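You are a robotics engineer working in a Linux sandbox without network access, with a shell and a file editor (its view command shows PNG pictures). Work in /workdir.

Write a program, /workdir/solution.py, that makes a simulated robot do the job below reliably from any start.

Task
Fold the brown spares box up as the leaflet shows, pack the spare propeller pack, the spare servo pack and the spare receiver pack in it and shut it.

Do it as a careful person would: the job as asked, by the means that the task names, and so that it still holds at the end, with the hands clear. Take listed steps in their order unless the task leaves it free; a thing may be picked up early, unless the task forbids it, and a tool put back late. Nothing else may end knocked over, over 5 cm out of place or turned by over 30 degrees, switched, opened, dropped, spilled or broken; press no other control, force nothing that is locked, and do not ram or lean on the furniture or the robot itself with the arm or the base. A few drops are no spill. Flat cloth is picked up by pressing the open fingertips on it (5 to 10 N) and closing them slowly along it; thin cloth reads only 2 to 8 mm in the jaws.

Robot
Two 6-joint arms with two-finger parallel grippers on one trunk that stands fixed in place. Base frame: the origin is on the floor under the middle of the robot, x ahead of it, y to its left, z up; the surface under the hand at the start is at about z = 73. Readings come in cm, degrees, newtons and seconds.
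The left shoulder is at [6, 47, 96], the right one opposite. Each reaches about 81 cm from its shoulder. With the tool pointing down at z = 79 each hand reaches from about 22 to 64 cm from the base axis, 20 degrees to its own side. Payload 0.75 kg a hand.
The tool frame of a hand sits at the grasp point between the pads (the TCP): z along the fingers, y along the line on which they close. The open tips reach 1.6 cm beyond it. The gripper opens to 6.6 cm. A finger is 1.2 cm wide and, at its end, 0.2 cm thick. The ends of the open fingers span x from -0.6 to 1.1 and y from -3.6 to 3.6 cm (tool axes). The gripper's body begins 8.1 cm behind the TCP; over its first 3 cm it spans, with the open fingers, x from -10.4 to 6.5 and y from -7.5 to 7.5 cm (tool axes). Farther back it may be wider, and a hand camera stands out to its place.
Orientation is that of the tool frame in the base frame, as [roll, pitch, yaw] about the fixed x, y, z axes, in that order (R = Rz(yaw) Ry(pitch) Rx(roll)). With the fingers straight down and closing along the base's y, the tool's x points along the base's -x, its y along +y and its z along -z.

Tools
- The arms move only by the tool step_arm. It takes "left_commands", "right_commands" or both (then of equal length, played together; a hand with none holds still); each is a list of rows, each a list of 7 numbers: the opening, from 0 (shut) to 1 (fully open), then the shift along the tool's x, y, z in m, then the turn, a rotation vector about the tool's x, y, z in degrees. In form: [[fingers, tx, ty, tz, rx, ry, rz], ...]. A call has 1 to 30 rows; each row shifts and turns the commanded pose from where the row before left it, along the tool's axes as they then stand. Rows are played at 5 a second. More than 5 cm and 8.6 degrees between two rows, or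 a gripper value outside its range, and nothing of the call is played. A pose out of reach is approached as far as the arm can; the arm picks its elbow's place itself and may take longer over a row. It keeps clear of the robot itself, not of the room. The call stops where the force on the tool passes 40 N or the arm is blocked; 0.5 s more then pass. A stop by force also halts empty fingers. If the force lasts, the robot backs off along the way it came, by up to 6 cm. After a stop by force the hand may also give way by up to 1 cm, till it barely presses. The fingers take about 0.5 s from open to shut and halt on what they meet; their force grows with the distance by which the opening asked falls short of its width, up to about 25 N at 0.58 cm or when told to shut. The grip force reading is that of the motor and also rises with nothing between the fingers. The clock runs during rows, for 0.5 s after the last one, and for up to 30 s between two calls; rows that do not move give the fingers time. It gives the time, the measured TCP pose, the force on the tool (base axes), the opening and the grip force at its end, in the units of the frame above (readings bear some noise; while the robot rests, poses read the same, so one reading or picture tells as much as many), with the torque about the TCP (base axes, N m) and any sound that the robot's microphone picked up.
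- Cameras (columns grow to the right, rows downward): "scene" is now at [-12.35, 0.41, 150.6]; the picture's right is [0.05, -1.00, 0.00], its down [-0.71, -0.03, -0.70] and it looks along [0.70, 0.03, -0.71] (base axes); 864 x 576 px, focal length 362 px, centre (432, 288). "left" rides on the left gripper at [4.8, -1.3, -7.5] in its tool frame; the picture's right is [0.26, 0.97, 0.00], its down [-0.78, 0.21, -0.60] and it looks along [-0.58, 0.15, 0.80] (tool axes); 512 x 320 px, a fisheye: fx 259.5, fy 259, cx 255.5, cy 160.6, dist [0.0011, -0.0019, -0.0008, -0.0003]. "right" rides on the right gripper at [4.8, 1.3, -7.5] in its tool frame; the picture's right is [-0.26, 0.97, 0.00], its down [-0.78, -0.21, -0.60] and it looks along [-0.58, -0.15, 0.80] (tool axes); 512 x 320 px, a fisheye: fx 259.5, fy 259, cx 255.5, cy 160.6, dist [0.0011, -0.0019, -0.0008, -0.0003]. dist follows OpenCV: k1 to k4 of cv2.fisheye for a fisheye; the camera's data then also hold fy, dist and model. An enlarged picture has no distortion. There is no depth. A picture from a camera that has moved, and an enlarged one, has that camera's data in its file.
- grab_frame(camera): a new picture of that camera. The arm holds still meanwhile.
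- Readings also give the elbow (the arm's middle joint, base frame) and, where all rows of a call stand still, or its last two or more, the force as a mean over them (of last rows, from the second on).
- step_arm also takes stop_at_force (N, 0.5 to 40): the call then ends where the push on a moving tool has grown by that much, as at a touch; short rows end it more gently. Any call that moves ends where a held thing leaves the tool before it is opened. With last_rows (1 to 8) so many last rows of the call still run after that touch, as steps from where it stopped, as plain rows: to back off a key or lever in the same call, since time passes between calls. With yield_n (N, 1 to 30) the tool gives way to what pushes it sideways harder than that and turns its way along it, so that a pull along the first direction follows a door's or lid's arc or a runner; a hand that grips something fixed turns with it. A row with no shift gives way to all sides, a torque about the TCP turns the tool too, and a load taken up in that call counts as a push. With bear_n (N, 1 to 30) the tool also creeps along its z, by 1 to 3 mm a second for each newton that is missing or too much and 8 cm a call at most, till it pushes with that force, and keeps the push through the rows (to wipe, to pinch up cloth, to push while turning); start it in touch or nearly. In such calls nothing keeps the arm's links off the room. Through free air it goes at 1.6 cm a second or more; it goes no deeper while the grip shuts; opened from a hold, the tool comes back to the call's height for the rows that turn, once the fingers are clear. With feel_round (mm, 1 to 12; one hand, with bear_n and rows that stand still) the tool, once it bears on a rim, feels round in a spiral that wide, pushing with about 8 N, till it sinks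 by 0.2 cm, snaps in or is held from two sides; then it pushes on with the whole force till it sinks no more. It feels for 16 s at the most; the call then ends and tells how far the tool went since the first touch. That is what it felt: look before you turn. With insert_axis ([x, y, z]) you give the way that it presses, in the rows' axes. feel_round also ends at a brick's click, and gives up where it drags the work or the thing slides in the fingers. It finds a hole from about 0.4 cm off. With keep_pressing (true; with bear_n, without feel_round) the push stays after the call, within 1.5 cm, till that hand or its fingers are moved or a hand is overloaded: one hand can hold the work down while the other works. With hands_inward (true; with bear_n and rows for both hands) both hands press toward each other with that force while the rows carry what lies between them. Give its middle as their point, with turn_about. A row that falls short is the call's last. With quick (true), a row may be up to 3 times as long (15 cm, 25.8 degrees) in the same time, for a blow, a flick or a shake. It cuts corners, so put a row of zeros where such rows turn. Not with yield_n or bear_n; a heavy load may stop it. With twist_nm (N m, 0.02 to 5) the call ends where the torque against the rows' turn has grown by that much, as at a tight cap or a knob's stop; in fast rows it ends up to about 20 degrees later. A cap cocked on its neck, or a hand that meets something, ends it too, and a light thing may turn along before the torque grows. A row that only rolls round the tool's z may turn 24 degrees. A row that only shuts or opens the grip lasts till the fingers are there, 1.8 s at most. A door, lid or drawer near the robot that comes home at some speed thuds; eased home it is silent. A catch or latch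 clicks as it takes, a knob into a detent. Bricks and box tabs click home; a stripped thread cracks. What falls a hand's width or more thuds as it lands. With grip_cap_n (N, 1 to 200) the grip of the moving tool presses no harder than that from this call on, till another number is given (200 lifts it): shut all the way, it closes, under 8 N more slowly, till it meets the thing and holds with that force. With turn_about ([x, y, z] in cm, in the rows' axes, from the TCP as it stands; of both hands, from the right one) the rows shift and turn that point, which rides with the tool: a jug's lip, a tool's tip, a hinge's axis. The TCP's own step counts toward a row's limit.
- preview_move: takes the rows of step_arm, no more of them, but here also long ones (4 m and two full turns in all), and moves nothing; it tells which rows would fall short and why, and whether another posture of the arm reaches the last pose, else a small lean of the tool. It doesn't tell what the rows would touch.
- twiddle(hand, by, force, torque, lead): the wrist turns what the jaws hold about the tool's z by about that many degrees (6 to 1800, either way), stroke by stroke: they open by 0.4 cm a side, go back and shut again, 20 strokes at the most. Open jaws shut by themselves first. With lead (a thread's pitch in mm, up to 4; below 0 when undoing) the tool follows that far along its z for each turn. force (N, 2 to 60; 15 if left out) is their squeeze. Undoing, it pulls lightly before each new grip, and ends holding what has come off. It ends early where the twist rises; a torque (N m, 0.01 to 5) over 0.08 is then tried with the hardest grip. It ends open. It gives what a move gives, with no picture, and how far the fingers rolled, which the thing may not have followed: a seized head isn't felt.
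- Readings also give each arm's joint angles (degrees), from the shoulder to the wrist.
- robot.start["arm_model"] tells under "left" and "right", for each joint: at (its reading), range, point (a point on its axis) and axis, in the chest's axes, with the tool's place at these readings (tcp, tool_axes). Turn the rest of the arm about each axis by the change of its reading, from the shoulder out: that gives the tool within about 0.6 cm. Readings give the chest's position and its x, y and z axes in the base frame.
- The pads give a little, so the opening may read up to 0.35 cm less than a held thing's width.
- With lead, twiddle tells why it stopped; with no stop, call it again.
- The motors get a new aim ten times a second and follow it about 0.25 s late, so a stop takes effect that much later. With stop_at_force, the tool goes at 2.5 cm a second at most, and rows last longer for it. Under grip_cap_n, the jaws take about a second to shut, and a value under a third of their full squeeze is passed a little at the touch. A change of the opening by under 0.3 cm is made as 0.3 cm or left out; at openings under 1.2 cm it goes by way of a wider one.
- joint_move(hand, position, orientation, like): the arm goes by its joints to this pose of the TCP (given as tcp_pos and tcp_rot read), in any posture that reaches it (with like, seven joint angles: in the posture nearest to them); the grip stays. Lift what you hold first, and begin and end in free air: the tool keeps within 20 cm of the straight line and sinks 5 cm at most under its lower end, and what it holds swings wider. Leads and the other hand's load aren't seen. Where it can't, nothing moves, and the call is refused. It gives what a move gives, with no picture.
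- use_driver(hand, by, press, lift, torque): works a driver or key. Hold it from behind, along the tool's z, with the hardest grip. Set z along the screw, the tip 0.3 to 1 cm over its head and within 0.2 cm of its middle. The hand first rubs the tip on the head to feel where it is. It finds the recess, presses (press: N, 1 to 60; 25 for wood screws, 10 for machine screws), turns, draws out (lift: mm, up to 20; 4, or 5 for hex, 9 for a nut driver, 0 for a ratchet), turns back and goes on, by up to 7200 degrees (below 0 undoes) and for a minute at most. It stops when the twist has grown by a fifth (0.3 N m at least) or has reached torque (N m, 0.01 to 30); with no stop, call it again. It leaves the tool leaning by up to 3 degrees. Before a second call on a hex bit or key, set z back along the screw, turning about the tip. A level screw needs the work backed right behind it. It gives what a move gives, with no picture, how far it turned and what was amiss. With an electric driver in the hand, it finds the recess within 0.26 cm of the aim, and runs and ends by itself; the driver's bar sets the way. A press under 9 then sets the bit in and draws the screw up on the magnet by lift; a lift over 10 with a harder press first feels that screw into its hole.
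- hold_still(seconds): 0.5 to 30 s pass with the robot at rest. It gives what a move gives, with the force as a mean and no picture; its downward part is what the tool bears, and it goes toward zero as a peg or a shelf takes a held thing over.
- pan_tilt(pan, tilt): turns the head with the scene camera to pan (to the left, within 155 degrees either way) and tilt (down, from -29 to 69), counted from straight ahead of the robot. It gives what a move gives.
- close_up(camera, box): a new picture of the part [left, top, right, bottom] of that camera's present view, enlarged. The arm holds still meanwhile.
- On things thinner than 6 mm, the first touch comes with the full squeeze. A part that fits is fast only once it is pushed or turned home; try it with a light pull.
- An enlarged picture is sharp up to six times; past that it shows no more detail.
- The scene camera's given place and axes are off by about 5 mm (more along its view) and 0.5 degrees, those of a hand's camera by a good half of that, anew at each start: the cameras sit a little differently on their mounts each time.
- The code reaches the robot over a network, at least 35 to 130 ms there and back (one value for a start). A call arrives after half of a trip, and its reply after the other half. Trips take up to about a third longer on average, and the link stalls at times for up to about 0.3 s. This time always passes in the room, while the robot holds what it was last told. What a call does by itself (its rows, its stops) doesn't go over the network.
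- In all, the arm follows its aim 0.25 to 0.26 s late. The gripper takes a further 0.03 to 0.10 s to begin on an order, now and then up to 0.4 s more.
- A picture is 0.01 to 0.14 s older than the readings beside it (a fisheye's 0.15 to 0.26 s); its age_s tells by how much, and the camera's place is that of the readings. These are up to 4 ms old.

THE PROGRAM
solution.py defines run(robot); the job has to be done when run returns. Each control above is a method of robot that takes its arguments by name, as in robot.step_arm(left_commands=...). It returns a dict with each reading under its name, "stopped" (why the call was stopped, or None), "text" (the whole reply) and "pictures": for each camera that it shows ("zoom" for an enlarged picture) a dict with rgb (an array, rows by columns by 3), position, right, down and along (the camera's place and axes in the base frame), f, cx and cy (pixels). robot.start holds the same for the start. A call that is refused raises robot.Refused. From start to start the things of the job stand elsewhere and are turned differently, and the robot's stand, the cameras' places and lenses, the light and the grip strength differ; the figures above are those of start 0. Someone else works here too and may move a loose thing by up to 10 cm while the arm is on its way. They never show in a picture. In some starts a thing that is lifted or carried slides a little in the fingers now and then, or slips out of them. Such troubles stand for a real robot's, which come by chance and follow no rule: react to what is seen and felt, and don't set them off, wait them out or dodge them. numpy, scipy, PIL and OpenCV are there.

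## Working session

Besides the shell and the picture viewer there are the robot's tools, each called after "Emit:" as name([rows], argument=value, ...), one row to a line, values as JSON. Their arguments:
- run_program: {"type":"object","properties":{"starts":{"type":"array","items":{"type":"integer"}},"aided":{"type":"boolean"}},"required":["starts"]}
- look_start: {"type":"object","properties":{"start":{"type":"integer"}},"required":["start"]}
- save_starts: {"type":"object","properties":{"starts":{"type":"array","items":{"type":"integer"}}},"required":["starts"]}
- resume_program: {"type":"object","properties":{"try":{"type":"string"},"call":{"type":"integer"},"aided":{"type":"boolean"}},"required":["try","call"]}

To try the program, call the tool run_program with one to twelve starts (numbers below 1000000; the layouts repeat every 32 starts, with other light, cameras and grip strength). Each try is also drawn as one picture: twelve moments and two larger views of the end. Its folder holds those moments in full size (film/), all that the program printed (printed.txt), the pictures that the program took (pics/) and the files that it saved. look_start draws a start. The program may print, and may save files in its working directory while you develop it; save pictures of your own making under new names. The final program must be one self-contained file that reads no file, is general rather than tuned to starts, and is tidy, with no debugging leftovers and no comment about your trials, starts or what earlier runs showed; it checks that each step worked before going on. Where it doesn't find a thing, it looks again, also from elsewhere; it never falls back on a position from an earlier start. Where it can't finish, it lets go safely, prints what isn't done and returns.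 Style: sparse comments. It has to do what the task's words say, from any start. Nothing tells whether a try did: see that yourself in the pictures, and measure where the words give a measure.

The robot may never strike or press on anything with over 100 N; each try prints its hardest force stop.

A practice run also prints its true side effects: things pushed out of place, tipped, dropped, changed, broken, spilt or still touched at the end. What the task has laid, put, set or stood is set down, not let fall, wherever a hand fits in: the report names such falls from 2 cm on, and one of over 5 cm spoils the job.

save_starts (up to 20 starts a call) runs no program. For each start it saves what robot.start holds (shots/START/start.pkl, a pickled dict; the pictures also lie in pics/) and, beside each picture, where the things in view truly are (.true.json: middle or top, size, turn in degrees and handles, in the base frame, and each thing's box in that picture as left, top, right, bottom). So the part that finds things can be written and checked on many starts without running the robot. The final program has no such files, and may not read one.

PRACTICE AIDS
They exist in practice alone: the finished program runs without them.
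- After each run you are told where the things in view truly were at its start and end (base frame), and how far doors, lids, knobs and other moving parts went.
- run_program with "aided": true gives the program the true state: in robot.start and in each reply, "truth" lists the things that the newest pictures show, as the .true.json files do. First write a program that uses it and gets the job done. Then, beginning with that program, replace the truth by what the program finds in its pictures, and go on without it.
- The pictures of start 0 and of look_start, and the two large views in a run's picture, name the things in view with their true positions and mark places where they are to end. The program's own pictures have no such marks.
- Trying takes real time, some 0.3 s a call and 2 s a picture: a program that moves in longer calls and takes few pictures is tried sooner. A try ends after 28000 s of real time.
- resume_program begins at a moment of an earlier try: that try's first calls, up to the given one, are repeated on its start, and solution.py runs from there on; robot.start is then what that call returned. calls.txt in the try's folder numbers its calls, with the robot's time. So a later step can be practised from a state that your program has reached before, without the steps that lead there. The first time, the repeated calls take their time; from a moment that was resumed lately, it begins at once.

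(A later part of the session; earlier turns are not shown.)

```bash
cd /workdir && cat src/c_blank.py src/d_see.py
```

```text
TABLE, CARD = 73.0, 0.3


def blank_panels():
    """name: (parent, a point of the crease, its axis, outline), in the flat blank's axes: x to the right, y to the lid."""
    X, Y = np.eye(3)[:2]

    def both(*half):
        return [*half, *((-x, y) for x, y in half[::-1])]
    panels = {
        'base': (None, None, None, both((8.65, -9.15), (8.65, 9.15))),
        'front': ('base', (0, -9.15), -X, both((8.8, -13.85), (8.8, -9.15))),
        'top': ('front', (0, -13.85), -X, both((8.5, -14.55), (8.5, -13.85))),
        'inner': ('top', (0, -14.55), -X, both((3.15, -19.15), (3.3, -19.45), (6.3, -19.45), (6.45, -19.15), (8.1, -19.15), (8.4, -14.55))),
        'back': ('base', (0, 9.15), X, both((8.65, 9.15), (8.65, 13.85))),
        'lid': ('back', (0, 13.85), X, both((8.25, 13.85), (8.25, 31.15))),
        'flap': ('lid', (0, 31.15), X, both((7.7, 31.15), (6.55, 34.9)))}
    for s in (1, -1):
        for name, parent, point, axis, outline in (
                ('side', 'base', (8.65, 0), -s * Y, [(8.65, -8.85), (13.4, -8.85), (13.4, 8.8), (8.65, 8.8)]),
                ('front ear', ('side', s), (0, -8.85), -X, [(8.9, -14.92), (12.1, -14.92), (13.15, -12.9), (13.15, -8.85), (8.9, -8.85)]),
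                ('back ear', ('side', s), (0, 8.8), X, [(9, 8.8), (13.17, 8.8), (13.17, 12.25), (12.15, 14.15), (9, 14.15)]),
                ('wing', 'lid', (8.25, 0), -s * Y, [(8.25, 14.45), (9.05, 14.6), (9.85, 15.15), (10.95, 16.45), (12.1, 18.6), (12.1, 28.9), (8.25, 30.3)])):
            panels[name, s] = (parent, (point[0] * s, point[1]), axis, [(x * s, y) for x, y in outline[::s]])
    return panels


def rim_samples(step=.55):
    rows = []
    for k, outline in enumerate(OUTLINES):
        for a, b in zip(outline, np.roll(outline, -1, 0)):
            length, t = np.linalg.norm(b - a), unit(b - a)
            n = round(length / step) if length > .5 else 0
            rows += [(k, *(a + (b - a) * (i + .5) / n), CARD / 2, *t, 0, t[1], -t[0], 0, 0, 0, 1) for i in range(n)]
    rows = np.array(rows)
    return rows[:, 0].astype(int), rows[:, 1:].reshape(-1, 4, 3)


PANELS = blank_panels()
NAMES = list(PANELS)
OUTLINES = [np.array(panel[3], float) for panel in PANELS.values()]
RIM_PANEL, RIM = rim_samples()  # for each sample: point, tangent, outward normal, face normal


def shape_of(pose, angles):
    """Each panel's turn and shift, for the base at pose (x, y, yaw) and the creases at these angles."""
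    placed = {'base': (rz(np.radians(pose[2])), np.array([pose[0], pose[1], TABLE]))}
    for name in NAMES[1:]:
        parent, point, axis, _ = PANELS[name]
        R, t = placed[parent]
        S, c = (rx(np.radians(angles.get(name, 0)) * axis[0]) if axis[0] else ry(np.radians(angles.get(name, 0)) * axis[1])), np.array([*point, CARD / 2])
        placed[name] = (R @ S, t + R @ (c - S @ c))
    return [np.array(part) for part in zip(*placed.values())]


def points(shape, panel, local):
    return np.einsum('nij,nj->ni', shape[0][panel], local) + shape[1][panel]


def corners(shape):
    return [np.c_[outline, np.full(len(outline), CARD / 2)] @ R.T + t for outline, R, t in zip(OUTLINES, *shape)]


def inside(outline, xy):
    (xa, ya), (xb, yb) = outline.T[..., None], np.roll(outline, -1, 0).T[..., None]
    x, y = xy.T
    return (((ya > y) != (yb > y)) & (x < xa + (y - ya) * (xb - xa) / (yb - ya + 1e-12))).sum(0) % 2 == 1


def cast(shape, eye, X):
    """How far beyond X each ray from the eye first meets card."""
    far = np.linalg.norm(X - eye, axis=1)
    depth = np.full(len(X), np.inf)
    for outline, R, t in zip(OUTLINES, *shape):
        o, d = (eye - t) @ R, (X - eye) @ R / far[:, None]
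        for z in (0, CARD / 2, CARD):
            s = (z - o[2]) / (d[:, 2] + 1e-12)
            xy = o[:2] + d[:, :2] * s[:, None]
            near = np.flatnonzero((s > 0) & (s < depth) & (xy > outline.min(0)).all(1) & (xy < outline.max(0)).all(1))
            near = near[inside(outline, xy[near])]
            depth[near] = s[near]
    return depth - far


def block(*spans):
    return np.stack(np.meshgrid(*spans), -1).reshape(-1, 3).astype(float)


def arm_parts(h, fingers_only=False):
    """Convex parts of an arm as it stands."""
    levels = [block((x0, x1), (0, y), [z]) for z, x0, x1, y in ((1.6, -.3, .8, .25), (-1.5, -1.4, 1.8, 1.3), (-4.6, -2.6, 3.1, 2.7), (-7.3, -2.6, 3.1, 2.7))]
    parts = [(np.vstack(levels[k:k + 2]) + [0, h.gap / 2, 0]) * [1, s, 1] for k in range(3) for s in (1, -1)]
    if not fingers_only:
        parts += [block((-4.3, 2.3), (-7.5, 7.5), (-7.3, -11)), block((-11, 1.5), (-2.5, 2.5), (-9.5, -14)),
                  block((2, 6.5), (-2.6, 2.6), (-6.4, -10)), block((-3, 3), (-3, 3), (-11, -23))]
    parts = [h.at + (part - TIP) @ h.facing.T for part in parts]
    if not fingers_only:
        forearm = rz(h.now[0]) @ ry(h.now[1] + h.now[2] - np.pi / 2)
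        parts.append(h.at - h.facing[:, 2] * (HAND + TIP[2]) + block((-FORE - 3, 0), (-4, 4), (-4, 4)) @ forearm.T)
    return parts


class View:
    def __init__(self, rig, picture, hand=None):
        self.rgb = rgb = picture['rgb'].astype(np.float32)
        self.size, grey = np.array(rgb.shape[1::-1]), rgb.mean(2)
        self.yellow = cv2.GaussianBlur(rgb[..., :2].min(2) - rgb[..., 2], (0, 0), .8)
        self.card = self.yellow + cv2.GaussianBlur(grey, (0, 0), .8) / 4
        self.light = cv2.GaussianBlur(np.log(grey + 12), (0, 0), .8)
        self.f = np.array([picture['f'], picture.get('fy', picture['f'])])
        self.c, self.dist = np.array([picture['cx'], picture['cy']]), picture.get('dist')
        axes = Rot.from_matrix(np.c_[picture['right'], picture['down'], picture['along']]).as_matrix()
        self.read = rig.flip @ picture['position'], rig.flip @ axes
        self.hand, self.q = hand, hand and hand.now
        self.place(hand.fix if hand else rig.head)
        self.hidden = np.zeros(grey.shape, np.uint8)
        for h in rig.hands:
            for part in arm_parts(h, h is hand):
                if h is hand or ((part - self.p) @ self.R[:, 2]).max() > 0:
                    hull = cv2.convexHull(np.clip(self.project(part), -3000, 3000).astype(np.int32))
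                    cv2.polylines(cv2.fillConvexPoly(self.hidden, hull, 1), [hull], True, 1, 12)

    def place(self, fix):
        p, R = self.hand.corrected(self.q, *self.read, fix) if self.hand else self.read
        self.p, self.R = p + R @ fix[:3], R @ Rot.from_rotvec(fix[3:6], degrees=True).as_matrix()

    def project(self, X):
        v = (X - self.p) @ self.R
        if self.dist is None:
            return v[..., :2] / np.maximum(v[..., 2:], 1e-3) * self.f + self.c
        r = np.linalg.norm(v[..., :2], axis=-1, keepdims=True) + 1e-9
        t = np.arctan2(r, v[..., 2:])
        t = t * (1 + sum(k * np.minimum(t, 1.5) ** (2 * i + 2) for i, k in enumerate(self.dist)))
        return v[..., :2] / r * t * self.f + self.c

    def ground(self, uv, z):
        """Where the ray through a pixel comes down to height z."""
        m = (uv - self.c) / self.f
        r = np.linalg.norm(m) + 1e-9
        ray = self.R @ ([*m, 1] if self.dist is None else [*m / r * np.sin(r), np.cos(r)])
        return self.p + ray * (z - self.p[2]) / ray[2] if ray[2] < -.1 else None

    def sample(self, image, uv):
        flat = uv.reshape(len(uv), -1, 2).astype(np.float32)
        values = cv2.remap(image, flat[..., 0], flat[..., 1], cv2.INTER_LINEAR, borderMode=cv2.BORDER_REPLICATE)
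        return values.reshape(uv.shape[:-1] + image.shape[2:])

    def shows(self, uv):
        k = np.clip(uv, 0, self.size - 1).astype(int)
        return ((uv > 3) & (uv < self.size - 4)).all(-1) & (self.hidden[k[..., 1], k[..., 0]] == 0)


class Edges:
    """Finds the card's rim in a view, within reach (cm) of where the shape puts it.

    Against the table it shows as a step in colour, against other card as the dashed line of the cut flutes."""

    def __init__(self, shape, view, reach, panels=None):
        i = np.arange(len(RIM)) if panels is None else np.flatnonzero(np.isin(RIM_PANEL, panels))
        X = points(shape, RIM_PANEL[i], RIM[i, 0])
        i, X = (part[view.shows(view.project(X))] for part in (i, X))
        T, N, F = np.einsum('nij,nkj->kni', shape[0][RIM_PANEL[i]], RIM[i, 1:])
        ray = (X - view.p) / np.linalg.norm(X - view.p, axis=1)[:, None]
        cut = -(N * ray).sum(1)
        face = np.sign(cut * (F * ray).sum(1))[:, None]
        out = np.cross(T, ray)
        out *= np.sign((out * (N + face * F)).sum(1))[:, None] / np.linalg.norm(out, axis=1)[:, None]
        depth = cast(shape, view.p, np.vstack([X + face * F * CARD / 2 + out * d for d in (.03, .2, .45)])).reshape(3, -1)
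        dashed = np.isfinite(depth[1])
        local = RIM[i, 0] + face * ~dashed[:, None] * UP * CARD / 2
        X = points(shape, RIM_PANEL[i], local)
        uv = view.project(X)
        t = (view.project(X + .1 * T) - uv) * 10
        n = t[:, ::-1] * [1, -1] / np.linalg.norm(t, axis=1)[:, None]
        scale = ((view.project(X + .1 * out) - uv) * n).sum(1) * 10
        n, scale = n * np.sign(scale)[:, None], np.abs(scale)
        keep = (depth[:2] > .25).all(0) & np.where(dashed, cut * CARD * scale > 2, np.isinf(depth[2]))
        i, local, uv, t, n, scale, dashed = (part[keep] for part in (i, local, uv, t, n, scale, dashed))
        step = n * np.maximum(reach * scale / 8, .5)[:, None]
        offset, found = self.search(view, uv, step, t, dashed) if len(i) else (np.zeros(0), np.zeros(0, bool))
        goal = uv + step * offset[:, None]
        self.view, self.expected, self.seen = view, RIM_PANEL[i], found & view.shows(goal)
        self.panel, self.local, self.goal, self.normal = (part[self.seen] for part in (RIM_PANEL[i], local, goal, n / scale[:, None]))
        self.uv, self.dashed, self.index = uv, dashed, i

    @staticmethod
    def search(view, uv, step, t, dashed):
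        k = np.arange(-11, 12)
        patch = uv[:, None, None] + step[:, None, None] * k[:, None, None] + t[:, None, None] * np.linspace(-.4, .4, 9)[:, None]
        card, rough = view.sample(view.card, patch).max(2), view.sample(view.light, patch).std(2)
        drop = (card[:, :-4] + card[:, 1:-3] - card[:, 3:-1] - card[:, 4:]) / 2
        ridge = (rough[:, 1:-3] + rough[:, 2:-2] + rough[:, 3:-1]) / 3 - rough.min(1)[:, None]
        strength, k = np.where(dashed[:, None], ridge / .12, drop / 11), k[2:-2]
        best = (strength * (1 - .4 * (k / 9) ** 2))[:, 1:-1].argmax(1) + 1
        a, b, c = (strength[np.arange(len(uv)), best + j] for j in (-1, 0, 1))
        return k[best] + np.clip((a - c) / (2 * np.minimum(a - 2 * b + c, -1e-3)), -1, 1), (b > 1) & (b > .95 * np.maximum(a, c))

    def errors(self, shape):
        return ((self.view.project(points(shape, self.panel, self.local)) - self.goal) * self.normal).sum(1)


def solve(residual, x, spread, rounds=4):
    """Gauss-Newton with a robust loss, and a prior of that spread around zero."""
    for _ in range(rounds):
        r = residual(x)
        J = np.array([residual(x + d) - r for d in np.diag(spread * 1e-3)]).T * 1e3
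        w = 1 / (1 + r * r)
        x = x - np.linalg.solve(J.T @ (J * w[:, None]) + np.eye(len(x)), J.T @ (w * r) + x / spread) * spread
    return x


CELL = .5
GRID = np.stack([*np.meshgrid(np.arange(10, 85, CELL), np.arange(-65, 65, CELL), indexing='ij')], -1)


def from_above(view, image):
    uv = view.project(np.dstack([GRID, np.full(GRID.shape[:2], TABLE)]))
    return view.sample(image, uv), view.shows(uv)


def fill(canvas, xy, origin):
    return cv2.fillPoly(canvas, [np.round((xy[:, :2] - origin)[:, ::-1] / CELL * 8).astype(np.int32)], 1, shift=3)


def span(name, low, high):
    return [{name: angle} for angle in np.arange(low, high + .1, 1. if name in ('back', 'lid') else 3.)]


class Box:
    def __init__(self):
        self.pose, self.angles = np.array([42., 0, 180]), dict.fromkeys(NAMES[1:], 0.)
        self.locked, self.found = set(), []

    def frame(self):
        R, c = rz(np.radians(self.pose[2])), np.array([*self.pose[:2], TABLE])
        return (lambda x, y, z=0: c + R @ [x, y, z]), R[:, 0], R[:, 1]

    def shape(self):
        return shape_of(self.pose, self.angles)

    def sweep(self, view, options=({},), turn=180):
        """Tries the silhouette all over the table, turned by up to so much and with each set of crease angles."""
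        yellow, shown = from_above(view, view.yellow)
        desk = (abs(GRID - [44, 0]) < [20, 38]).all(2)
        votes = np.where(shown, np.where(yellow > np.percentile(yellow[desk], 20) + 22, 1, -.6), -.2).astype(np.float32)
        best, centre, angles = -np.inf, self.pose[:2], self.angles
        for yaw, option in itertools.product(self.pose[2] + np.arange(-turn, turn, 3), options):
            stamp = np.zeros((181, 181), np.float32)
            for X in corners(shape_of([*centre, yaw], {**angles, **option})):
                fill(stamp, view.p + (X - view.p) * (view.p[2] - TABLE) / (view.p[2] - X[:, 2:]), centre - 90 * CELL)
            _, score, _, (col, row) = cv2.minMaxLoc(cv2.filter2D(votes, -1, stamp, borderType=cv2.BORDER_CONSTANT), desk.astype(np.uint8))
            if score > best:
                best, self.pose, self.angles = score, np.array([*GRID[row, col], yaw]), {**angles, **option}

    def scan(self, views, options):
        """Of these sets of crease angles, takes the one that the views bear out best."""
        moved = set(options[0])
        for name in NAMES:
            moved |= {name} if PANELS[name][0] in moved else set()
        moved = [NAMES.index(name) for name in moved]

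        def score(option):
            shape = shape_of(self.pose, {**self.angles, **option})
            found = [Edges(shape, view, .3, moved) for view in views]
            change = max(abs(angle - self.angles[name]) for name, angle in option.items())
            return sum(np.exp(-(e.errors(shape) / .25) ** 2).sum() - .3 * len(e.seen) for e in found) - change / 30
        self.angles.update(max(options, key=score))

    def fit(self, views, reaches=(.6, .4, .25), creases=True):
        """Fits the pose and the bent creases, and tells what share of the rim lies where it should."""
        free = [name for name, angle in self.angles.items() if angle and creases and name not in self.locked]
        pose, angles = self.pose, np.array([self.angles[name] for name in free])
        x, spread = np.zeros(3 + len(free)), np.array([1, 1, 3] + [3.] * len(free))

        def shape(x):
            return shape_of(pose + x[:3], {**self.angles, **dict(zip(free, angles + x[3:]))})

        def residual(x):
            trial = shape(x)
            return np.concatenate([e.errors(trial) for e in found]) / (reach / 3)
        for reach in reaches:
            found = [Edges(shape(x), view, reach) for view in views]
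            x = solve(residual, x, spread, 3)
        self.pose = pose + x[:3]
        self.angles.update(zip(free, angles + x[3:]))
        self.found = found
        return (np.abs(residual(x)) < 2).sum() / max(40, sum(len(e.seen) for e in found))


def register(shape, view):
    """The rim in a hand's picture whose camera may be several degrees off, or None."""
    x = view.hand.fix[:6]

    def residual(x):
        view.place(np.r_[x, view.hand.fix[6:]])
        return edges.errors(shape) / (reach / 4)
    for reach in (3, 2.5, 1.5, .8, .4, .25, .25):
        view.place(np.r_[x, view.hand.fix[6:]])
        edges = Edges(shape, view, reach)
        x = solve(residual, x, np.array([1.5, 1.5, 1.5, 4, 4, 4]), 3)
    good = (np.abs(residual(x)) < 2).sum()
    return edges if good > max(50, .65 * len(edges.seen)) else None


def adjust(rig, box, found):
    """Fits the joint offsets, the cameras' mounts and the blank's pose to the rim as all the pictures show it."""
    pose, (A, B) = box.pose, rig.hands

    def residual(x):
        shape, fixes = shape_of(pose + x[:3], {}), {None: x[3:9], A: x[9:24], B: x[24:]}
        for e in found:
            e.view.place(fixes[e.view.hand])
        return np.concatenate([e.errors(shape) for e in found]) / width
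    x = np.r_[0, 0, 0, rig.head, A.fix, B.fix]
    spread = np.r_[1, 1, 2, .6, .6, 1.5, [.6] * 3, ([.25] * 6 + [1.5] * 3 + [4] * 3 + [.25] * 3) * 2]
    for width in (.6, .2):
        x = solve(residual, x, spread)
    box.pose, rig.head, A.fix, B.fix = pose + x[:3], x[3:9], x[9:24], x[24:]
    return np.median(np.abs(residual(x))) * width


class Pack:
    def __init__(self, name, size, channel):
        self.name, self.size, self.channel, self.pose = name, np.array(size), channel, None

    def axes(self, pose=None):
        x, y, yaw = self.pose if pose is None else pose
        return np.array([x, y, TABLE]), rz(np.radians(yaw))

    def corners(self, pose=None):
        c, R = self.axes(pose)
        return c + (block((-.5, .5), (-.5, .5), (0, 1)) * self.size) @ R.T

    def find(self, view):
        """Fits the pack, or only its top as it shows over a wall, to each patch of its colour."""
        rgb = cv2.GaussianBlur(view.rgb, (0, 0), .6)
        r, g, b = rgb.transpose(2, 0, 1)
        excess = (.7 * r - np.maximum(g, b), .85 * g - np.maximum(r, b), .75 * b - np.maximum(r, .75 * g))[self.channel]
        mask = (excess > 12) & (view.hidden == 0)
        _, labels, stats, middles = cv2.connectedComponentsWithStats(cv2.dilate(mask.astype(np.uint8), np.ones((5, 5))))
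        turns = np.arange(24) * np.pi / 12
        ways, best = np.array([np.cos(turns), np.sin(turns)]), (.25, None)
        for k, part in itertools.product(np.argsort(-stats[1:, 4])[:8] + 1, (slice(None), slice(1, None, 2))):
            centre = view.ground(middles[k], TABLE + 1.5)
            if centre is None or not (15 < centre[0] < 80 and abs(centre[1]) < 62):
                continue
            scale = view.f[0] / np.linalg.norm(centre - view.p)
            pixels = np.argwhere(mask & (labels == k))[:, ::-1]
            if not .3 < len(pixels) / scale ** 2 / self.size[:2].prod() < 2:
                continue
            support = (pixels @ ways).max(0)

            def misfit(x, yaw):
                gaps = ((view.project(self.corners(x + [*centre[:2], yaw])[part]) @ ways).max(0) - support) / scale
                return gaps - np.clip(gaps.mean(), -.25, .15)
            for yaw in sorted(range(0, 180, 15), key=lambda yaw: np.abs(misfit(NONE, yaw)).sum())[:3]:
                x = solve(lambda x: misfit(x, yaw) / .3, NONE, np.array([3, 3, 30.]), 6)
                best = min(best, (np.abs(misfit(x, yaw)).mean(), x + [*centre[:2], yaw]), key=lambda fit: fit[0])
        self.misfit = best[0]
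        if best[1] is not None:
            self.pose = best[1]
        return best[1] is not None


class Table:
    """Where the top ends and where the leaflet stands."""

    def __init__(self, view, spots):
        rgb, shown = from_above(view, view.rgb)
        card = from_above(view, view.yellow)[0] > 22
        light, plain = np.log(rgb + 12), shown & (cv2.dilate(card.astype(np.uint8), np.ones((7, 7))) == 0)
        x, y = GRID[:, 0, 0], GRID[0, :, 1]

        def first_step(light, plain, places, known):
            steps = np.ma.array(light[3:] - light[:-3], mask=~(plain[3:] & plain[:-3])[..., None].repeat(3, 2))
            edge = np.linalg.norm(np.ma.median(steps, 1).filled(0), axis=1)
            beyond = (places[1:-2] > known) & (places[1:-2] < known + 25) & (edge > .04)
            return places[1:-2][beyond & (edge > .4 * edge[beyond].max())].min() if beyond.any() else known + 2
        rows = (x > 30) & (x < 60)
        self.left, self.right = (s * first_step(light[rows].swapaxes(0, 1), plain[rows].T, s * y, (s * spots[:, 1]).max() + 1) for s in (1, -1))
        across = (y < self.left) & (y > self.right)
        self.near = -first_step(light[:, across], plain[:, across], -x, 1 - spots[:, 0].min())
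        self.top = (x > self.near)[:, None] & across
        grey = rgb.mean(2)
        white = (grey > .6 * np.median(grey[card]) + .4 * np.median(grey[rows][:, across])) & ~card & shown & self.top & (x > 52)[:, None]
        _, labels, stats, _ = cv2.connectedComponentsWithStats(cv2.morphologyEx(white.astype(np.uint8), cv2.MORPH_OPEN, np.ones((3, 3))))
        self.leaflet = np.isin(labels, 1 + np.flatnonzero(stats[1:, 4] > 120))
```

```bash
cd /workdir && cat src/e_job.py src/y_run.py src/z_main.py dev/r2.py dev/mk2.sh
```

```text
LOOKS = ((0, 90, -110), (28, 50, -55), (50, 95, 0), (22, 115, 55), (42, 90, 120), (5, 90, 10), (45, 78, 60), (35, 100, -70), (15, 10, 120))
REACH = 55.5
BODY = np.vstack([block(np.linspace(-4, 2, 3), np.linspace(-7.5, 7.5, 7), (-7.3, -11)), block(np.linspace(-11, 6.5, 8), (-2.5, 2.5), (-7, -14)),
                  block((-2, 2), (-5.5, 5.5), (-2, -5))]) - TIP


def within_reach(h, tip, R, reach=REACH):
    """The same fingertip place, with the tool leaning toward the shoulder as far as that takes."""
    axis = np.cross(tip - h.chain.s, UP)
    for lean in range(0, 60, 2):
        S = spin(axis, lean) @ R
        if np.linalg.norm(tip - S[:, 2] * (HAND + TIP[2]) - h.chain.s) < reach:
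            break
    return dict(tip=tip, R=S)


def apart(pose, other):
    return np.linalg.norm(pose[:2] - other[:2]) + 20 * abs(wrap(np.radians(pose[2] - other[2])))


class Job:
    def __init__(self, robot):
        self.rig, self.box, self.table = Rig(robot, robot.start), Box(), None
        self.packs = [Pack('servo', (6, 4.5, 2), 0), Pack('receiver', (7, 4.5, 2), 2), Pack('propeller', (13.5, 4, 1.8), 1)]
        self.scene = self.holding = self.laden = self.long_end = None

    def fly(self, h, tip, R, finger=0, **_):
        """Goes by the joints; a swing far out to the side is drawn in, clear of the furniture beside the table."""
        if h.tip[0] > 40 and max(h.tip[1] * h.side, tip[1] * h.side) > 27:
            self.rig.jump(h, **within_reach(h, np.array([33, h.tip[1], TABLE + 24]), h.R))
        self.rig.jump(h, tip - R[:, 1] * finger * JAW, R)

    def rest(self, *hands):
        for h in hands or self.rig.hands:
            tip = np.array([23, 40. * h.side, 102])
            if np.linalg.norm(h.tip - tip) > 1:
                self.fly(h, tip, tool(-UP, [0, 1, 0]))

    def inboard(self, tip, R):
        """The fingertip place, shifted till the hand is over the table: furniture stands close beside its far part."""
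        X, table = tip + BODY @ R.T, self.table
        y = X[X[:, 0] > table.near + 22.5, 1]
        return tip + [0, max(0, table.right + .5 - y.min(initial=0)) - max(0, y.max(initial=0) - table.left + .5), 0]

    def travel(self, h, tip, R):
        """Comes down to a hovering pose from above everything."""
        tip = self.inboard(tip, R)
        self.fly(h, **within_reach(h, np.array([min(tip[0], 32), tip[1], TABLE + 24]), R))
        self.rig.go(h, [dict(within_reach(h, place, R), speed=16) for place in (tip * [1, 1, 0] + (TABLE + 22) * UP, tip)])

    def nudge(self, h, way, **options):
        try:
            self.rig.go(h, [dict(within_reach(h, h.tip + way, h.R), speed=6)], **options)
        except Stuck:
            self.rig.sync()

    def withdraw(self):
        """Sets down what is carried, lets go, and backs both hands off."""
        rig = self.rig
        rig.sync()
        if self.laden:
            self.nudge(self.laden, (TABLE + .6 - self.laden.tip[2]) * UP, stop_at_force=8)
        self.holding = self.laden = None
        rig.move(*[[dict(grip=min(1, h.gap / OPEN + .3)), dict(rows=4)] for h in rig.hands])
        for h in rig.hands:
            for way in (-5 * h.R[:, 2], 7 * UP):
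                if h.tip[2] < TABLE + 24:
                    self.nudge(h, way)
        self.rest()

    def zoom(self, X):
        picture = self.scene
        v = (X @ self.rig.flip - picture['position']) @ np.c_[picture['right'], picture['down'], picture['along']]
        uv = v[:, :2] / v[:, 2:] * picture['f'] + [picture['cx'], picture['cy']]
        half = max(50, (np.ptp(uv, axis=0) / [3, 2]).max() + 8) * np.array([1.5, 1])
        middle = np.clip((uv.min(0) + uv.max(0)) / 2, half, picture['rgb'].shape[1::-1] - half)
        frame = np.clip(np.r_[middle - half, middle + half], 0, picture['rgb'].shape[1::-1] * 2).astype(int).tolist()
        return View(self.rig, self.rig.call('close_up', camera='scene', box=frame)['pictures']['zoom'])

    def overview(self):
        return self.zoom(block((22, 72), (-54, 54), [TABLE]))

    def view_from(self, h):
        return View(self.rig, self.rig.call('grab_frame', camera=h.name)['pictures'][h.name], h)

    def look(self, *hands, scans=()):
        """Updates the box's pose and creases; each scan lists the angles that some creases may have."""
        box = self.box
        pose, angles = box.pose, dict(box.angles)
        for attempt in range(3):
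            if attempt == 2:
                self.withdraw()
            if attempt:
                box.sweep(self.overview(), scans[0][::len(scans[0]) // 9 + 1] if scans else [{}], 42)
            X = np.vstack([X for option in [{}] + [scan[k] for scan in scans for k in (0, len(scan) // 2, -1)]
                           for X in corners(shape_of(box.pose, {**box.angles, **option}))])
            views = [self.zoom(X)] + [self.view_from(h) for h in hands if attempt < 2]
            box.fit(views, (2, 1, .5), False)
            for enough in (.68, .5):
                for scan in scans:
                    box.scan(views, scan)
                if box.fit(views) > enough:
                    if attempt == 2:
                        raise Stuck('the box was lost from sight')
                    return
            box.pose, box.angles = pose, dict(angles)
        raise Stuck('the box is not to be seen')

    def approach(self, *stations, scans=()):
        """Sends hands to their stations, and looks from there."""
        pose = self.box.pose
        for h, station in stations:
            self.fly(h, **station)
        self.look(*(h for h, _ in stations), scans=scans)
        if apart(pose, self.box.pose) > 2.5:
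            raise Stuck('the box has moved')
        return self.box.frame()

    def survey(self):
        """Finds the blank. One that lies the other way round is worked as in a mirror."""
        rig = self.rig = Rig(self.rig.robot, self.rig.last)
        box = self.box
        rig.call('pan_tilt', pan=0, tilt=55)
        self.rest()
        self.scene = rig.call('grab_frame', camera='scene')['pictures']['scene']
        box.sweep(self.overview())
        if np.cos(np.radians(box.pose[2])) > 0:
            self.rig = Rig(rig.robot, rig.last, mirrored=True)
            box.pose = box.pose * [1, -1, -1] + [0, 0, 180]
        box.pose[2] %= 360
        view = self.zoom(np.vstack(corners(box.shape())))
        for reach in (2, 1, .5):
            adjust(self.rig, box, [Edges(box.shape(), view, reach)])

    def map_table(self):
        self.table = Table(self.overview(), np.array([self.box.pose] + [pack.pose for pack in self.packs]))

    def calibrate(self):
        """Looks at the flat blank from many sides, to learn where the hands and the cameras truly are."""
        rig, box = self.rig, self.box
        self.look()
        found = list(box.found)
        for h in rig.hands:
            rig.go(h, [dict(grip=1)])
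            aim = box.frame()[0](0, 4 - 10 * h.side)
            aim[:2] = np.clip(aim[:2], (37, -14), (40, 14)) * [1, 0] + [0, h.side * np.clip(aim[1] * h.side, 5, 16)]
            for lean, heading, roll in LOOKS:
                R = tool(tan(lean) * rz(-np.radians(heading) * h.side)[:, 0] - UP, [0, 1, 0])
                R = R @ rz(np.radians(roll) * h.side - h.joints(aim - 16 * R[:, 2], R)[5])
                rig.jump(h, **within_reach(h, aim + R @ [3, 0, -16], R))
                rig.call('hold_still', seconds=.5)
                edges = register(box.shape(), self.view_from(h))
                if edges:
                    found.append(edges)
                    if sum(e.view.hand is h for e in found) in (1, 3):
                        adjust(rig, box, found)
            self.rest(h)
        error = adjust(rig, box, found)
        rig.sync()
        pose = box.pose
        self.look()
        if error > .06 or apart(pose, box.pose) > .4 or any(sum(e.view.hand is h for e in found) < 5 for h in rig.hands):
            raise Stuck('the pictures do not agree')


TRIES = 5


def get_bearings(job):
    job.survey()
    job.calibrate()


def both(text, step, name, low, high):
    """A step for the right part and then for the left one."""
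    def part(side, sign):
        return text.format(side), lambda job: step(job, sign * int(job.rig.flip[1, 1])), [span((name, s), low, high) for s in (1, -1)]
    return [part('right', 1), part('left', -1)]


def steps(job):
    """In the leaflet's order: what is done, how, and the angles that a failed try may leave."""
    return [('find the box', get_bearings, None),
            ('make room for folding', make_room, []),
            *both('fold up the {} side', fold_side, 'side', 0, 108),
            *both('fold in the {} front ear', fold_front_ear, 'front ear', -45, 130),
            ('fold up the front wall', fold_front_wall, [span('front', 0, 70), span('top', 0, 45)]),
            ('fold the top and the inner wall over, till the tabs click', fold_inner_wall, [ROLLED]),
            *both('fold in the {} back ear', fold_back_ear, 'back ear', -45, 130),
            ('fold up the back wall', fold_back_wall, [span('back', 0, 60), span('lid', 0, 60)]),
            *both('fold in the {} wing', fold_wing, 'wing', -9, 120),
            ('fold the flap', fold_flap, [span('flap', -9, 90)]),
            *((f'pack the {pack.name} pack', lambda job, pack=pack: stow(job, pack), []) for pack in job.packs),
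            ('shut the lid', shut_lid, LID_SCANS)]


def achieve(job, what, step, scans):
    """Tries a step till its checks pass, letting go and looking afresh in between."""
    for count in range(TRIES):
        try:
            if count:
                job.withdraw()
            if count and scans is not None:
                job.look(scans=scans)
            step(job)
            return True
        except Stuck as trouble:
            print(f'{what}: {trouble}')
    return False


def run(robot):
    job = Job(robot)
    left = steps(job)
    while left and achieve(job, *left[0]):
        left.pop(0)
    if left:
        with contextlib.suppress(Stuck):
            job.withdraw()
        print('Not done:', '; '.join(what for what, *_ in left))
    else:
        print('The box is folded, packed and shut.')


def steps_from(job, first, last=99):
    for k, (what, step, creases) in list(enumerate(steps(job)))[first:last + 1]:
        if not achieve(job, what, step, creases):
            print('GAVE UP', what)
            job.withdraw()
            job.zoom(np.vstack(corners(job.box.shape())))
            return
        keep(job, f'{k} {what}')

#!/bin/bash
# mk2.sh RUNFILE [state.pkl]: dev build with debugging hooks
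cd /workdir; cat src/[a-y]_*.py dev/dbg2.py > solution.py
if [ -n "$2" ]; then python3 - "$2" >> solution.py <<'P'
import sys, pickle, zlib, base64
s = pickle.load(open(sys.argv[1], 'rb')); s['scene'] = {k: v for k, v in s['scene'].items() if k != 'rgb'}
print('\nBLOB =', repr(base64.b85encode(zlib.compress(pickle.dumps(s))).decode()))
P
fi
cat $1 >> solution.py; python3 -m py_compile solution.py
```

```bash
cd /workdir && cat src/f_fold.py
```

```text
PIN = 21
ROLLED = [dict(front=48., top=angle, inner=angle + 3) for angle in np.arange(10., 70, 5)] + [dict(front=90., top=78., inner=101.)]
FAR_SIDE, BACK_PLACE, WING_PLACE, LID_PLACE = np.array([(37, 2.5, 180), (36.5, 2, 180), (38, 3, 180), (37, 3.5, 172)])


def side_place(job, s):
    table = job.table
    return np.array([max(43.5, table.near + 15.4), np.clip((table.left + table.right) / 2 + 9, 3, 6), 180]) if s > 0 else FAR_SIDE


def drag(job, goal, slack=1.5):
    """Slides the blank under two fingertips."""
    rig, box = job.rig, job.box
    A, B = rig.hands
    spots = {A: (0, -4), B: (0, 20)}

    def spot(h, pose):
        return np.array([*pose[:2], TABLE]) + rz(np.radians(pose[2])) @ [*spots[h], 0]

    def stance(h, pose, z):
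        """A finger that pushes away from its shoulder trails, or it would jam."""
        G, outward = rz(np.radians(pose[2])), unit((spot(h, box.pose) - h.chain.s) * [1, 1, 0])
        trail = outward * np.clip((spot(h, goal) - spot(h, box.pose)) @ outward / 8, 0, .25)
        return within_reach(h, spot(h, pose) + z * UP, tool(G[:, 1] * h.side * tan(20) - trail - UP, -h.side * G[:, 0]))
    for more in (0, 0, .7, 1.5):
        if apart(box.pose, goal) < slack + more:
            return
        job.approach(*((h, stance(h, box.pose, 11)) for h in (B, A)))
        ways = {h: spot(h, goal) - spot(h, box.pose) for h in (A, B)}
        rig.move(*[[dict(stance(h, box.pose, 1.5), grip=0), dict(stance(h, box.pose, .3), speed=3), dict(force=-4 * UP, rows=3), dict(rows=1)] for h in (A, B)])
        longest, paths = max(map(np.linalg.norm, ways.values())), []
        for h, way in ways.items():
            down, z = 5 + 6 * (np.linalg.norm(way) / longest) ** 2, h.at[2] - TABLE
            paths.append([dict(stance(h, box.pose, z), force=-down * UP, rows=3)] +
                         [dict(stance(h, box.pose + (goal - box.pose) * share, z), force=down * (min(.55, .2 * k + .2) * way / max(1, np.linalg.norm(way)) - UP))
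                          for k, share in enumerate(np.linspace(0, 1, int(longest) + 4)[1:])] + [dict(rows=2)])
        rig.move(*paths)
        note(job, 'drag', (A.at - A.tip) * 10, A.felt, (B.at - B.tip) * 10, B.felt)
        rig.move(*[[dict(force=NONE), within_reach(h, h.tip + 4 * UP, h.R), dict(within_reach(h, h.tip + 11 * UP, h.R), grip=1)] for h in (A, B)])
        box.pose = goal
        job.look()
    if apart(box.pose, goal) > slack + 2:
        raise Stuck('the blank does not slide')


def pin_station(box, y, x=0):
    P, ex, ey = box.frame()
    return dict(tip=P(x, y, 10), R=tool(-ey * .9 - UP, ex))


def pin(job, y, force, x=0):
    """Hand B holds the blank down with its fingertips."""
    P, B = job.box.frame()[0], job.rig.B
    job.rig.go(B, [dict(tip=P(x, y, 1.7), grip=1), dict(tip=P(x, y, .4), speed=3), dict(force=-5 * UP), dict(rows=1)])
    job.rig.go(B, [dict(tip=B.at, force=-force * UP)])


def unpin(job):
    return [dict(force=NONE), dict(tip=job.rig.B.tip + 7 * UP + 2 * job.box.frame()[2]), dict(tip=job.rig.B.tip + 11 * UP + 5 * job.box.frame()[2], grip=1)]


class Side:
    """The outer finger of hand A at one of the two sides; x counts outward."""
    WIDTH, PUSH = 4.75, 15

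    def __init__(self, job, s):
        self.job, self.rig, self.s, self.edge, self.floor = job, job.rig, s, 13.2, 0

    def at(self, x, z, y=-4.5, **more):
        (P, ex, ey), s = self.job.box.frame(), self.s
        R = tool(-s * ex * tan(12) + ey * tan(12 if s > 0 else 20) - UP, ex - s * ey * tan(15))
        return dict(tip=P(s * x, y, z), R=R, finger=s, **more)

    def push(self, inward, up):
        return -inward * self.s * self.job.box.frame()[1] + up * UP

    def where(self):
        P, ex, _ = self.job.box.frame()
        p = self.rig.A.finger(self.s) - P(0, 0)
        return self.s * p @ ex, p[2]

    def bear(self):
        """Keeps up the pin's push, which changes as its arm is drawn aside."""
        B = self.rig.B
        return [dict(force=B.force - np.clip(.7 * (25 - B.felt[2]), -3, 3) * UP)]

    def lift(self):
        """Breaks the crease: pushed square against the cut edge, the pad lifts it by friction. Tells how far it rose."""
        rig, at, push, A = self.rig, functools.partial(self.at, y=-3.7), self.push, self.rig.A
        ey = self.job.box.frame()[2]
        level = wanted = push(self.PUSH, 0) + 1.5 * ey
        rig.move([dict(grip=1), at(14.4, 1.5), at(14.4, .1, speed=3), dict(force=-6 * UP), dict(rows=2)])
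        self.floor = self.where()[1]
        rig.move([at(13.2, self.floor, force=push(3, -6), speed=3), dict(force=level - 6 * UP, rows=4), dict(rows=1)],
                 [dict(rows=3), dict(force=push(-.85 * self.PUSH, -PIN - 3 + 3 * self.s), rows=4)])
        rig.move([dict(tip=A.at, force=level - 2 * UP, rows=3), dict(rows=1)], self.bear())
        edge, start, angle, extra = self.where()[0], A.at, 0, 2 + self.s
        note(self.job, 'edge', self.floor, self.where(), A.felt, rig.B.felt)
        log = []
        for _ in range(12):
            aim = angle + 4
            sn, cs = sincos(aim)
            up = (min(7, aim / 2) - self.PUSH * sn) / cs + extra
            rig.move([dict(tip=start + push(self.WIDTH * (1 - cs), self.WIDTH * sn), force=level + up * UP, rows=3), dict(rows=1)], self.bear())
            x, z = self.where()
            risen = np.degrees(np.arcsin(np.clip((z - self.floor) / self.WIDTH, 0, 1)))
            log.append(f'{risen:.0f}:' + fmt([-A.felt @ push(1, 0), -A.felt @ ey, rig.B.felt[2]]).replace(' ', ','))
            if edge - x > self.WIDTH * (1 - sincos(risen)[1]) + 1.8:
                break
            angle = risen
            if angle > 18:
                break
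            level = level + .4 * (wanted + A.felt) * [1, 1, 0]
            extra += np.clip(.25 * (aim - angle), -1, .8)
        note(self.job, 'lift', *log, edge - x, extra, (rig.B.at - rig.B.tip) * 10, peek=A)
        rig.move([dict(force=NONE), at(14.4, 2.6, speed=5), at(14.4, 10)], [dict(force=-PIN * UP, rows=2)])
        return angle

    def swept(self, a):
        sn, cs = sincos(a)
        z = np.interp(a, [15, 45, 75], [0, 2, 3.2]) if a < 78 else 3.3 * sn
        x = self.WIDTH * cs - (self.WIDTH * sn - z) * tan(12) if a < 78 else 3.3 * cs
        force = self.push(np.interp(a, [15, 45, 75, 135], [13, 10, 8, 7]), np.interp(a, [15, 25, 45, 75, 135], [0, 6, 2, -1, -9]))
        return self.at(8.9 + x, self.floor + z, grip=np.interp(a, [60, 90], [1, .6]), force=force + (1 + self.s) * self.job.box.frame()[2], speed=3)

    def sweep(self, start, depth):
        """Turns the side far over, as it springs back, and presses it that much deeper than it first goes."""
        rig, at, A = self.rig, self.at, self.rig.A
        ey = self.job.box.frame()[2]
        if start < 45:
            rig.move([at(14.3, 1.5, grip=1), at(14.3, .1, speed=3), dict(force=-5 * UP), dict(rows=1)])
            self.floor = self.where()[1]
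            rig.move([at(13, self.floor, speed=3), dict(force=self.push(12, -4))], [dict(rows=2), dict(force=self.push(-10, -PIN) - (1 + self.s) * ey)])
        else:
            rig.move([at(12, 10, grip=1), at(12, 3, speed=6)])
        for angles in ((15, 22, 30), (45, 60), (75, 90, 105), (120, 133))[2 * (start >= 45):]:
            rig.move([self.swept(a) for a in angles] + [dict(rows=1)], [dict(force=self.push(-6, -PIN))] if angles[0] > 60 else [])
            note(self.job, ' ', angles[-1], self.where(), A.felt, (rig.B.at - rig.B.tip) * 10)
        rig.move([dict(rows=4)])
        x, z = self.where()
        log = []
        for _ in range(15 if z > 1.5 else 0):
            rig.move([dict(force=A.force - 1.3 * UP, tip=A.tip + self.push(.04, -.05)), dict(rows=1)])
            log.append(z - self.where()[1])
            if z - self.where()[1] > depth or A.felt[2] > 28:
                break
        note(self.job, 'pressed', x, z, self.where(), len(log), log[-3:], A.felt, peek=A)
        rig.move([dict(self.swept(120), force=self.push(3, 0)), dict(self.swept(100), force=NONE), at(10.5, 4, speed=4, grip=.8), at(11, 12, grip=1)],
                 [dict(force=-PIN * UP)])


def fold_side(job, s):
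    rig, box, side = job.rig, job.box, Side(job, s)
    name, ears = ('side', s), [('front ear', s), ('back ear', s)]
    if box.angles[name] > 84:
        return
    drag(job, side_place(job, s))
    job.approach((rig.A, side.at(14.4, 10)), (rig.B, pin_station(box, -.7, s)))
    if box.angles[name] < 12:
        pin(job, -.7, PIN, s)
        risen = side.lift()
        rig.move([], unpin(job))
        job.look(rig.A, scans=[span(name, 0, 24)])
        if risen < 16.5 and box.angles[name] < 5:
            raise Stuck('the side stays flat')
    depth = .55
    for _ in range(3):
        pin(job, 1.5, PIN, -s)
        side.sweep(box.angles[name], depth)
        rig.move([], unpin(job))
        box.angles.update(dict.fromkeys(ears, -25))
        job.look(rig.A, scans=[span(name, 0, 108)] + [span(ear, -45, 15) for ear in ears])
        if not 20 < box.angles[name] < 84:
            break
        depth += .03 * (87 - box.angles[name]) * (box.angles[name] > 70)
    if box.angles[name] < 84:
        raise Stuck('the side does not stand')


def twist_ear(job, h, name, s):
    """Grips an ear from above, turns it right back onto its side, and lets it spring out to square."""
    rig, box, ear = job.rig, job.box, (name, s)
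    P, ex, ey = box.frame()
    end, reach = (-1, 4.5) if name == 'front ear' else (1, 4.2)

    def pose(a, back=0, **more):
        up = spin(-s * ey, 91) @ ex * s
        flap = spin(end * s * up, a) @ ey * end
        return dict(tip=P(8.65 * s, 8.82 * end, .15) + up * (2.7 + back) + flap * reach, R=tool(-up, np.cross(up, flap) * flip), **more)

    def stroke():
        """The angles that the wrist's roll allows, from near the ear's own on."""
        angles = np.linspace(box.angles[ear], 160, 21)
        free = np.array([abs(h.joints(w['tip'], w['R'])[5]) < 2.95 for w in map(pose, angles)])
        first = free.argmax()
        return angles[first:][np.minimum.accumulate(free[first:])] if free.any() and angles[first] < angles[0] + 20 else angles[:1]
    strokes = {}
    for flip in (1, -1):
        strokes[flip] = stroke()
    flip = max(strokes, key=lambda flip: 2 * strokes[flip][-1] - strokes[flip][0])
    P, ex, ey = job.approach((h, pose(strokes[flip][0], 8)), scans=[span(ear, -45, 120)])
    angles = stroke()
    if len(angles) < 6:
        raise Stuck(f'the wrist cannot turn the {name}')
    rig.go(h, [pose(angles[0], 4, grip=.7), pose(angles[0], speed=6), dict(grip=0, rows=3), dict(rows=2)])
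    if h.gap < .08:
        raise Stuck(f'the {name} is not in the jaws')
    rig.go(h, [pose(a) for a in angles[1:]] + [dict(rows=1)])
    note(job, 'ear', h.gap, h.felt, angles[[0, -1]], peek=h)
    rig.call('hold_still', seconds=3)
    rest = box.angles[ear] = angles[0] + (angles[-1] - angles[0]) / 2 if angles[-1] < 120 else angles[-1] - 70
    rig.go(h, [pose(a) for a in np.linspace(angles[-1], rest, 6)[1:]] + [dict(grip=.3), dict(rows=2), pose(rest, 4), pose(rest, 8, grip=1)])
    job.look(h, scans=[span(ear, -20, 130)])


def fold_ear(job, h, name, s):
    for _ in range(3):
        if job.box.angles[name, s] > 83:
            return
        twist_ear(job, h, name, s)
    if job.box.angles[name, s] < 80:
        raise Stuck(f'the {name} springs back')


def fold_front_ear(job, s):
    drag(job, FAR_SIDE)
    job.approach((job.rig.B, pin_station(job.box, 11.5)))
    pin(job, 11.5, 15)
    fold_ear(job, job.rig.A, 'front ear', s)
    job.rig.move([], unpin(job))


def lift_front(job):
    """Bends the inner wall's end off the table, so that a finger can get under it."""
    rig, box = job.rig, job.box
    A, B = rig.hands
    P, ex, ey = box.frame()
    length, push = 9.5, 13

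    def at(y, z, **more):
        return dict(tip=P(0, y, z), R=tool(ey * tan(11) - UP, -ey), finger=1, **more)
    P, ex, ey = job.approach((A, at(-20.2, 11)), (B, pin_station(box, 3)))
    pin(job, 3, PIN)
    rig.move([dict(grip=1), at(-20.2, 1.5), at(-20.2, .1, speed=3), dict(force=-6 * UP), dict(rows=2)])
    floor = A.finger(1)[2] - TABLE
    rig.move([at(-18.7, floor, force=4 * ey - 5 * UP, speed=3), dict(force=push * ey - 5 * UP, rows=4), dict(rows=2)],
             [dict(rows=3), dict(force=-PIN * UP - .3 * push * ey, rows=4)])
    edge = (A.finger(1) - P(0, 0)) @ ey

    def lift(a):
        sn, cs = sincos(a)
        return at(edge + length * (1 - cs), floor + length * sn, force=push * (ey * cs - UP * sn) + min(a / 15, 1) * 5.5 * (UP * cs + ey * sn), speed=4)
    rig.move([lift(a) for a in (0, 5, 10, 15, 20)] + [dict(rows=1)])
    note(job, 'front lift', floor, edge, A.finger(1)[2] - TABLE, A.felt, peek=A)
    rig.move([dict(force=NONE), at(-20.5, 5.5), at(-20.5, 11)], [dict(force=-PIN * UP)])
    rig.move([], unpin(job))
    box.angles.update(top=10, inner=2)
    job.look(A, scans=[span('top', 0, 30)])


def raise_front(job):
    rig, box = job.rig, job.box
    A, B = rig.hands
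    P, ex, ey = box.frame()

    def at(y, z, lean, gap, fy=0, fz=0, speed=4):
        return dict(tip=P(0, y, z), R=tool(ey * tan(lean) - UP, -ey), finger=1, grip=gap / OPEN, force=fy * ey + fz * UP, speed=speed)

    def held(a, b, push):
        (sa, ca), (sb, cb) = sincos(a), sincos(b)
        return at(-9.15 - 4.7 * ca - 2.8 * cb + .3 * cb, 4.7 * sa + 2.8 * sb - .1, 89 - b, 0, push * sa, push * ca, 6)
    P, ex, ey = job.approach((A, at(-20.3, 10, 34, OPEN)), (B, pin_station(box, 5)))
    pin(job, 5, 11)
    rig.move([dict(grip=1), at(-20.2, 1.3, 34, OPEN, speed=8), at(-20.2, 0, 34, OPEN, 0, -3, 3), dict(rows=1)])
    z = A.finger(1)[2] - TABLE + .15
    rig.move([at(y, z, 34, OPEN, speed=3) for y in (-20.2, -17.4)])
    rig.move([at(-16.8, .6, 34, 5, 4, 3), at(-16, 1.5, 34, 3.5, 4, 3), at(-15.5, 2, 34, 2, 4, 3), dict(rows=1), at(-15.5, 2.2, 34, 0, 3, 3), dict(rows=3)])
    note(job, 'scoop', z, A.gap, A.felt, peek=A)
    if not .08 < A.gap < 1.2:
        raise Stuck('the inner wall is not in the jaws')
    for rows in (((15, 55, 5), (30, 60, 6), (45, 70, 6)), ((60, 78, 6), (72, 88, 5), (82, 100, 4))):
        rig.move([held(*row) for row in rows] + [dict(rows=2)])
    note(job, 'raised', A.gap, A.felt, peek=A)
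    rig.move([dict(rows=8), at(-10.5, 6.8, 4, 2, 2), at(-12.9, 6.2, 19, 4), at(-16.7, 5.6, 29, 6, speed=6), at(-20, 11, 35, 6, speed=10)])
    rig.move([], unpin(job))
    box.angles.update(front=45, top=15, inner=3)
    job.look(A, scans=[span('front', 0, 70)])


def fold_front_wall(job):
    if job.box.angles['front'] < 35:
        drag(job, FAR_SIDE, 3)
        lift_front(job)
        raise_front(job)
    if job.box.angles['front'] < 35:
        raise Stuck('the front wall stays down')


def roll_front(job):
    """Rolls the inner wall over the ears, and pinches it home."""
    rig, box = job.rig, job.box
    A, B = rig.hands
    P, ex, ey = box.frame()

    def at(y, z, lean, gap, fy=0, fz=0, speed=4):
        return dict(tip=P(0, y, z), R=tool(ey * tan(lean) - UP, -ey), finger=-1, grip=gap / OPEN, force=fy * ey + fz * UP, speed=speed)
    P, ex, ey = job.approach((A, at(-19.2, 12.5, 40, 4)), (B, pin_station(box, 5)))
    pin(job, 5, 11)
    rig.clicks = 0
    rig.move([at(-19.2, 12.5, 40, 4), at(-19.2, 6, 41, 4, speed=10), at(-15.7, 5.8, 41, 4, speed=8)])
    rig.move([at(*row) for row in ((-12.7, 7.05, 41, 4, 3, 1), (-10.2, 7.55, 41, 4, 3, 0), (-8.5, 7.05, 37, 4.2, 3, -2))])
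    rig.move([at(*row) for row in ((-7.5, 6, 26, 4.2, 3, -4), (-6.9, 4.7, 15, 4.3, 2, -6), (-6.35, 3.35, 4, 4.1, 2, -7), (-6, 2.2, -1, 3.7, 0, -6),
                                   (-6.2, 1.3, -1, 3.3, 0, -5), (-6.8, 1.1, -1, 2.6, 0, -3), (-7.5, 1.2, -1, 1.9), (-8.2, 1.4, -1, 1.2, 0, 1),
                                   (-8.5, 1.5, -1, 0, 0, 1))] + [dict(rows=2)])
    log = []
    for _ in range(5):
        rig.move([dict(force=NONE), dict(rows=7)])
        doubled = .6 < A.gap < 1.1
        log.append(A.gap)
        rig.move([dict(force=-28 * UP), dict(rows=4)])
        log.append(A.gap)
        if doubled:
            break
    note(job, 'pinched', log, A.felt, A.at[2] - TABLE, rig.last[A.name + '_gripper_force'], peek=A)
    rig.move([dict(force=-15 * UP), dict(grip=.2, rows=4), dict(force=NONE, grip=.4), dict(rows=3), dict(tip=A.tip + 10 * UP)], [dict(rows=20)] + unpin(job))
    job.look(A, scans=[ROLLED])
    if box.angles['front'] < 80:
        raise Stuck('the inner wall springs out')
```

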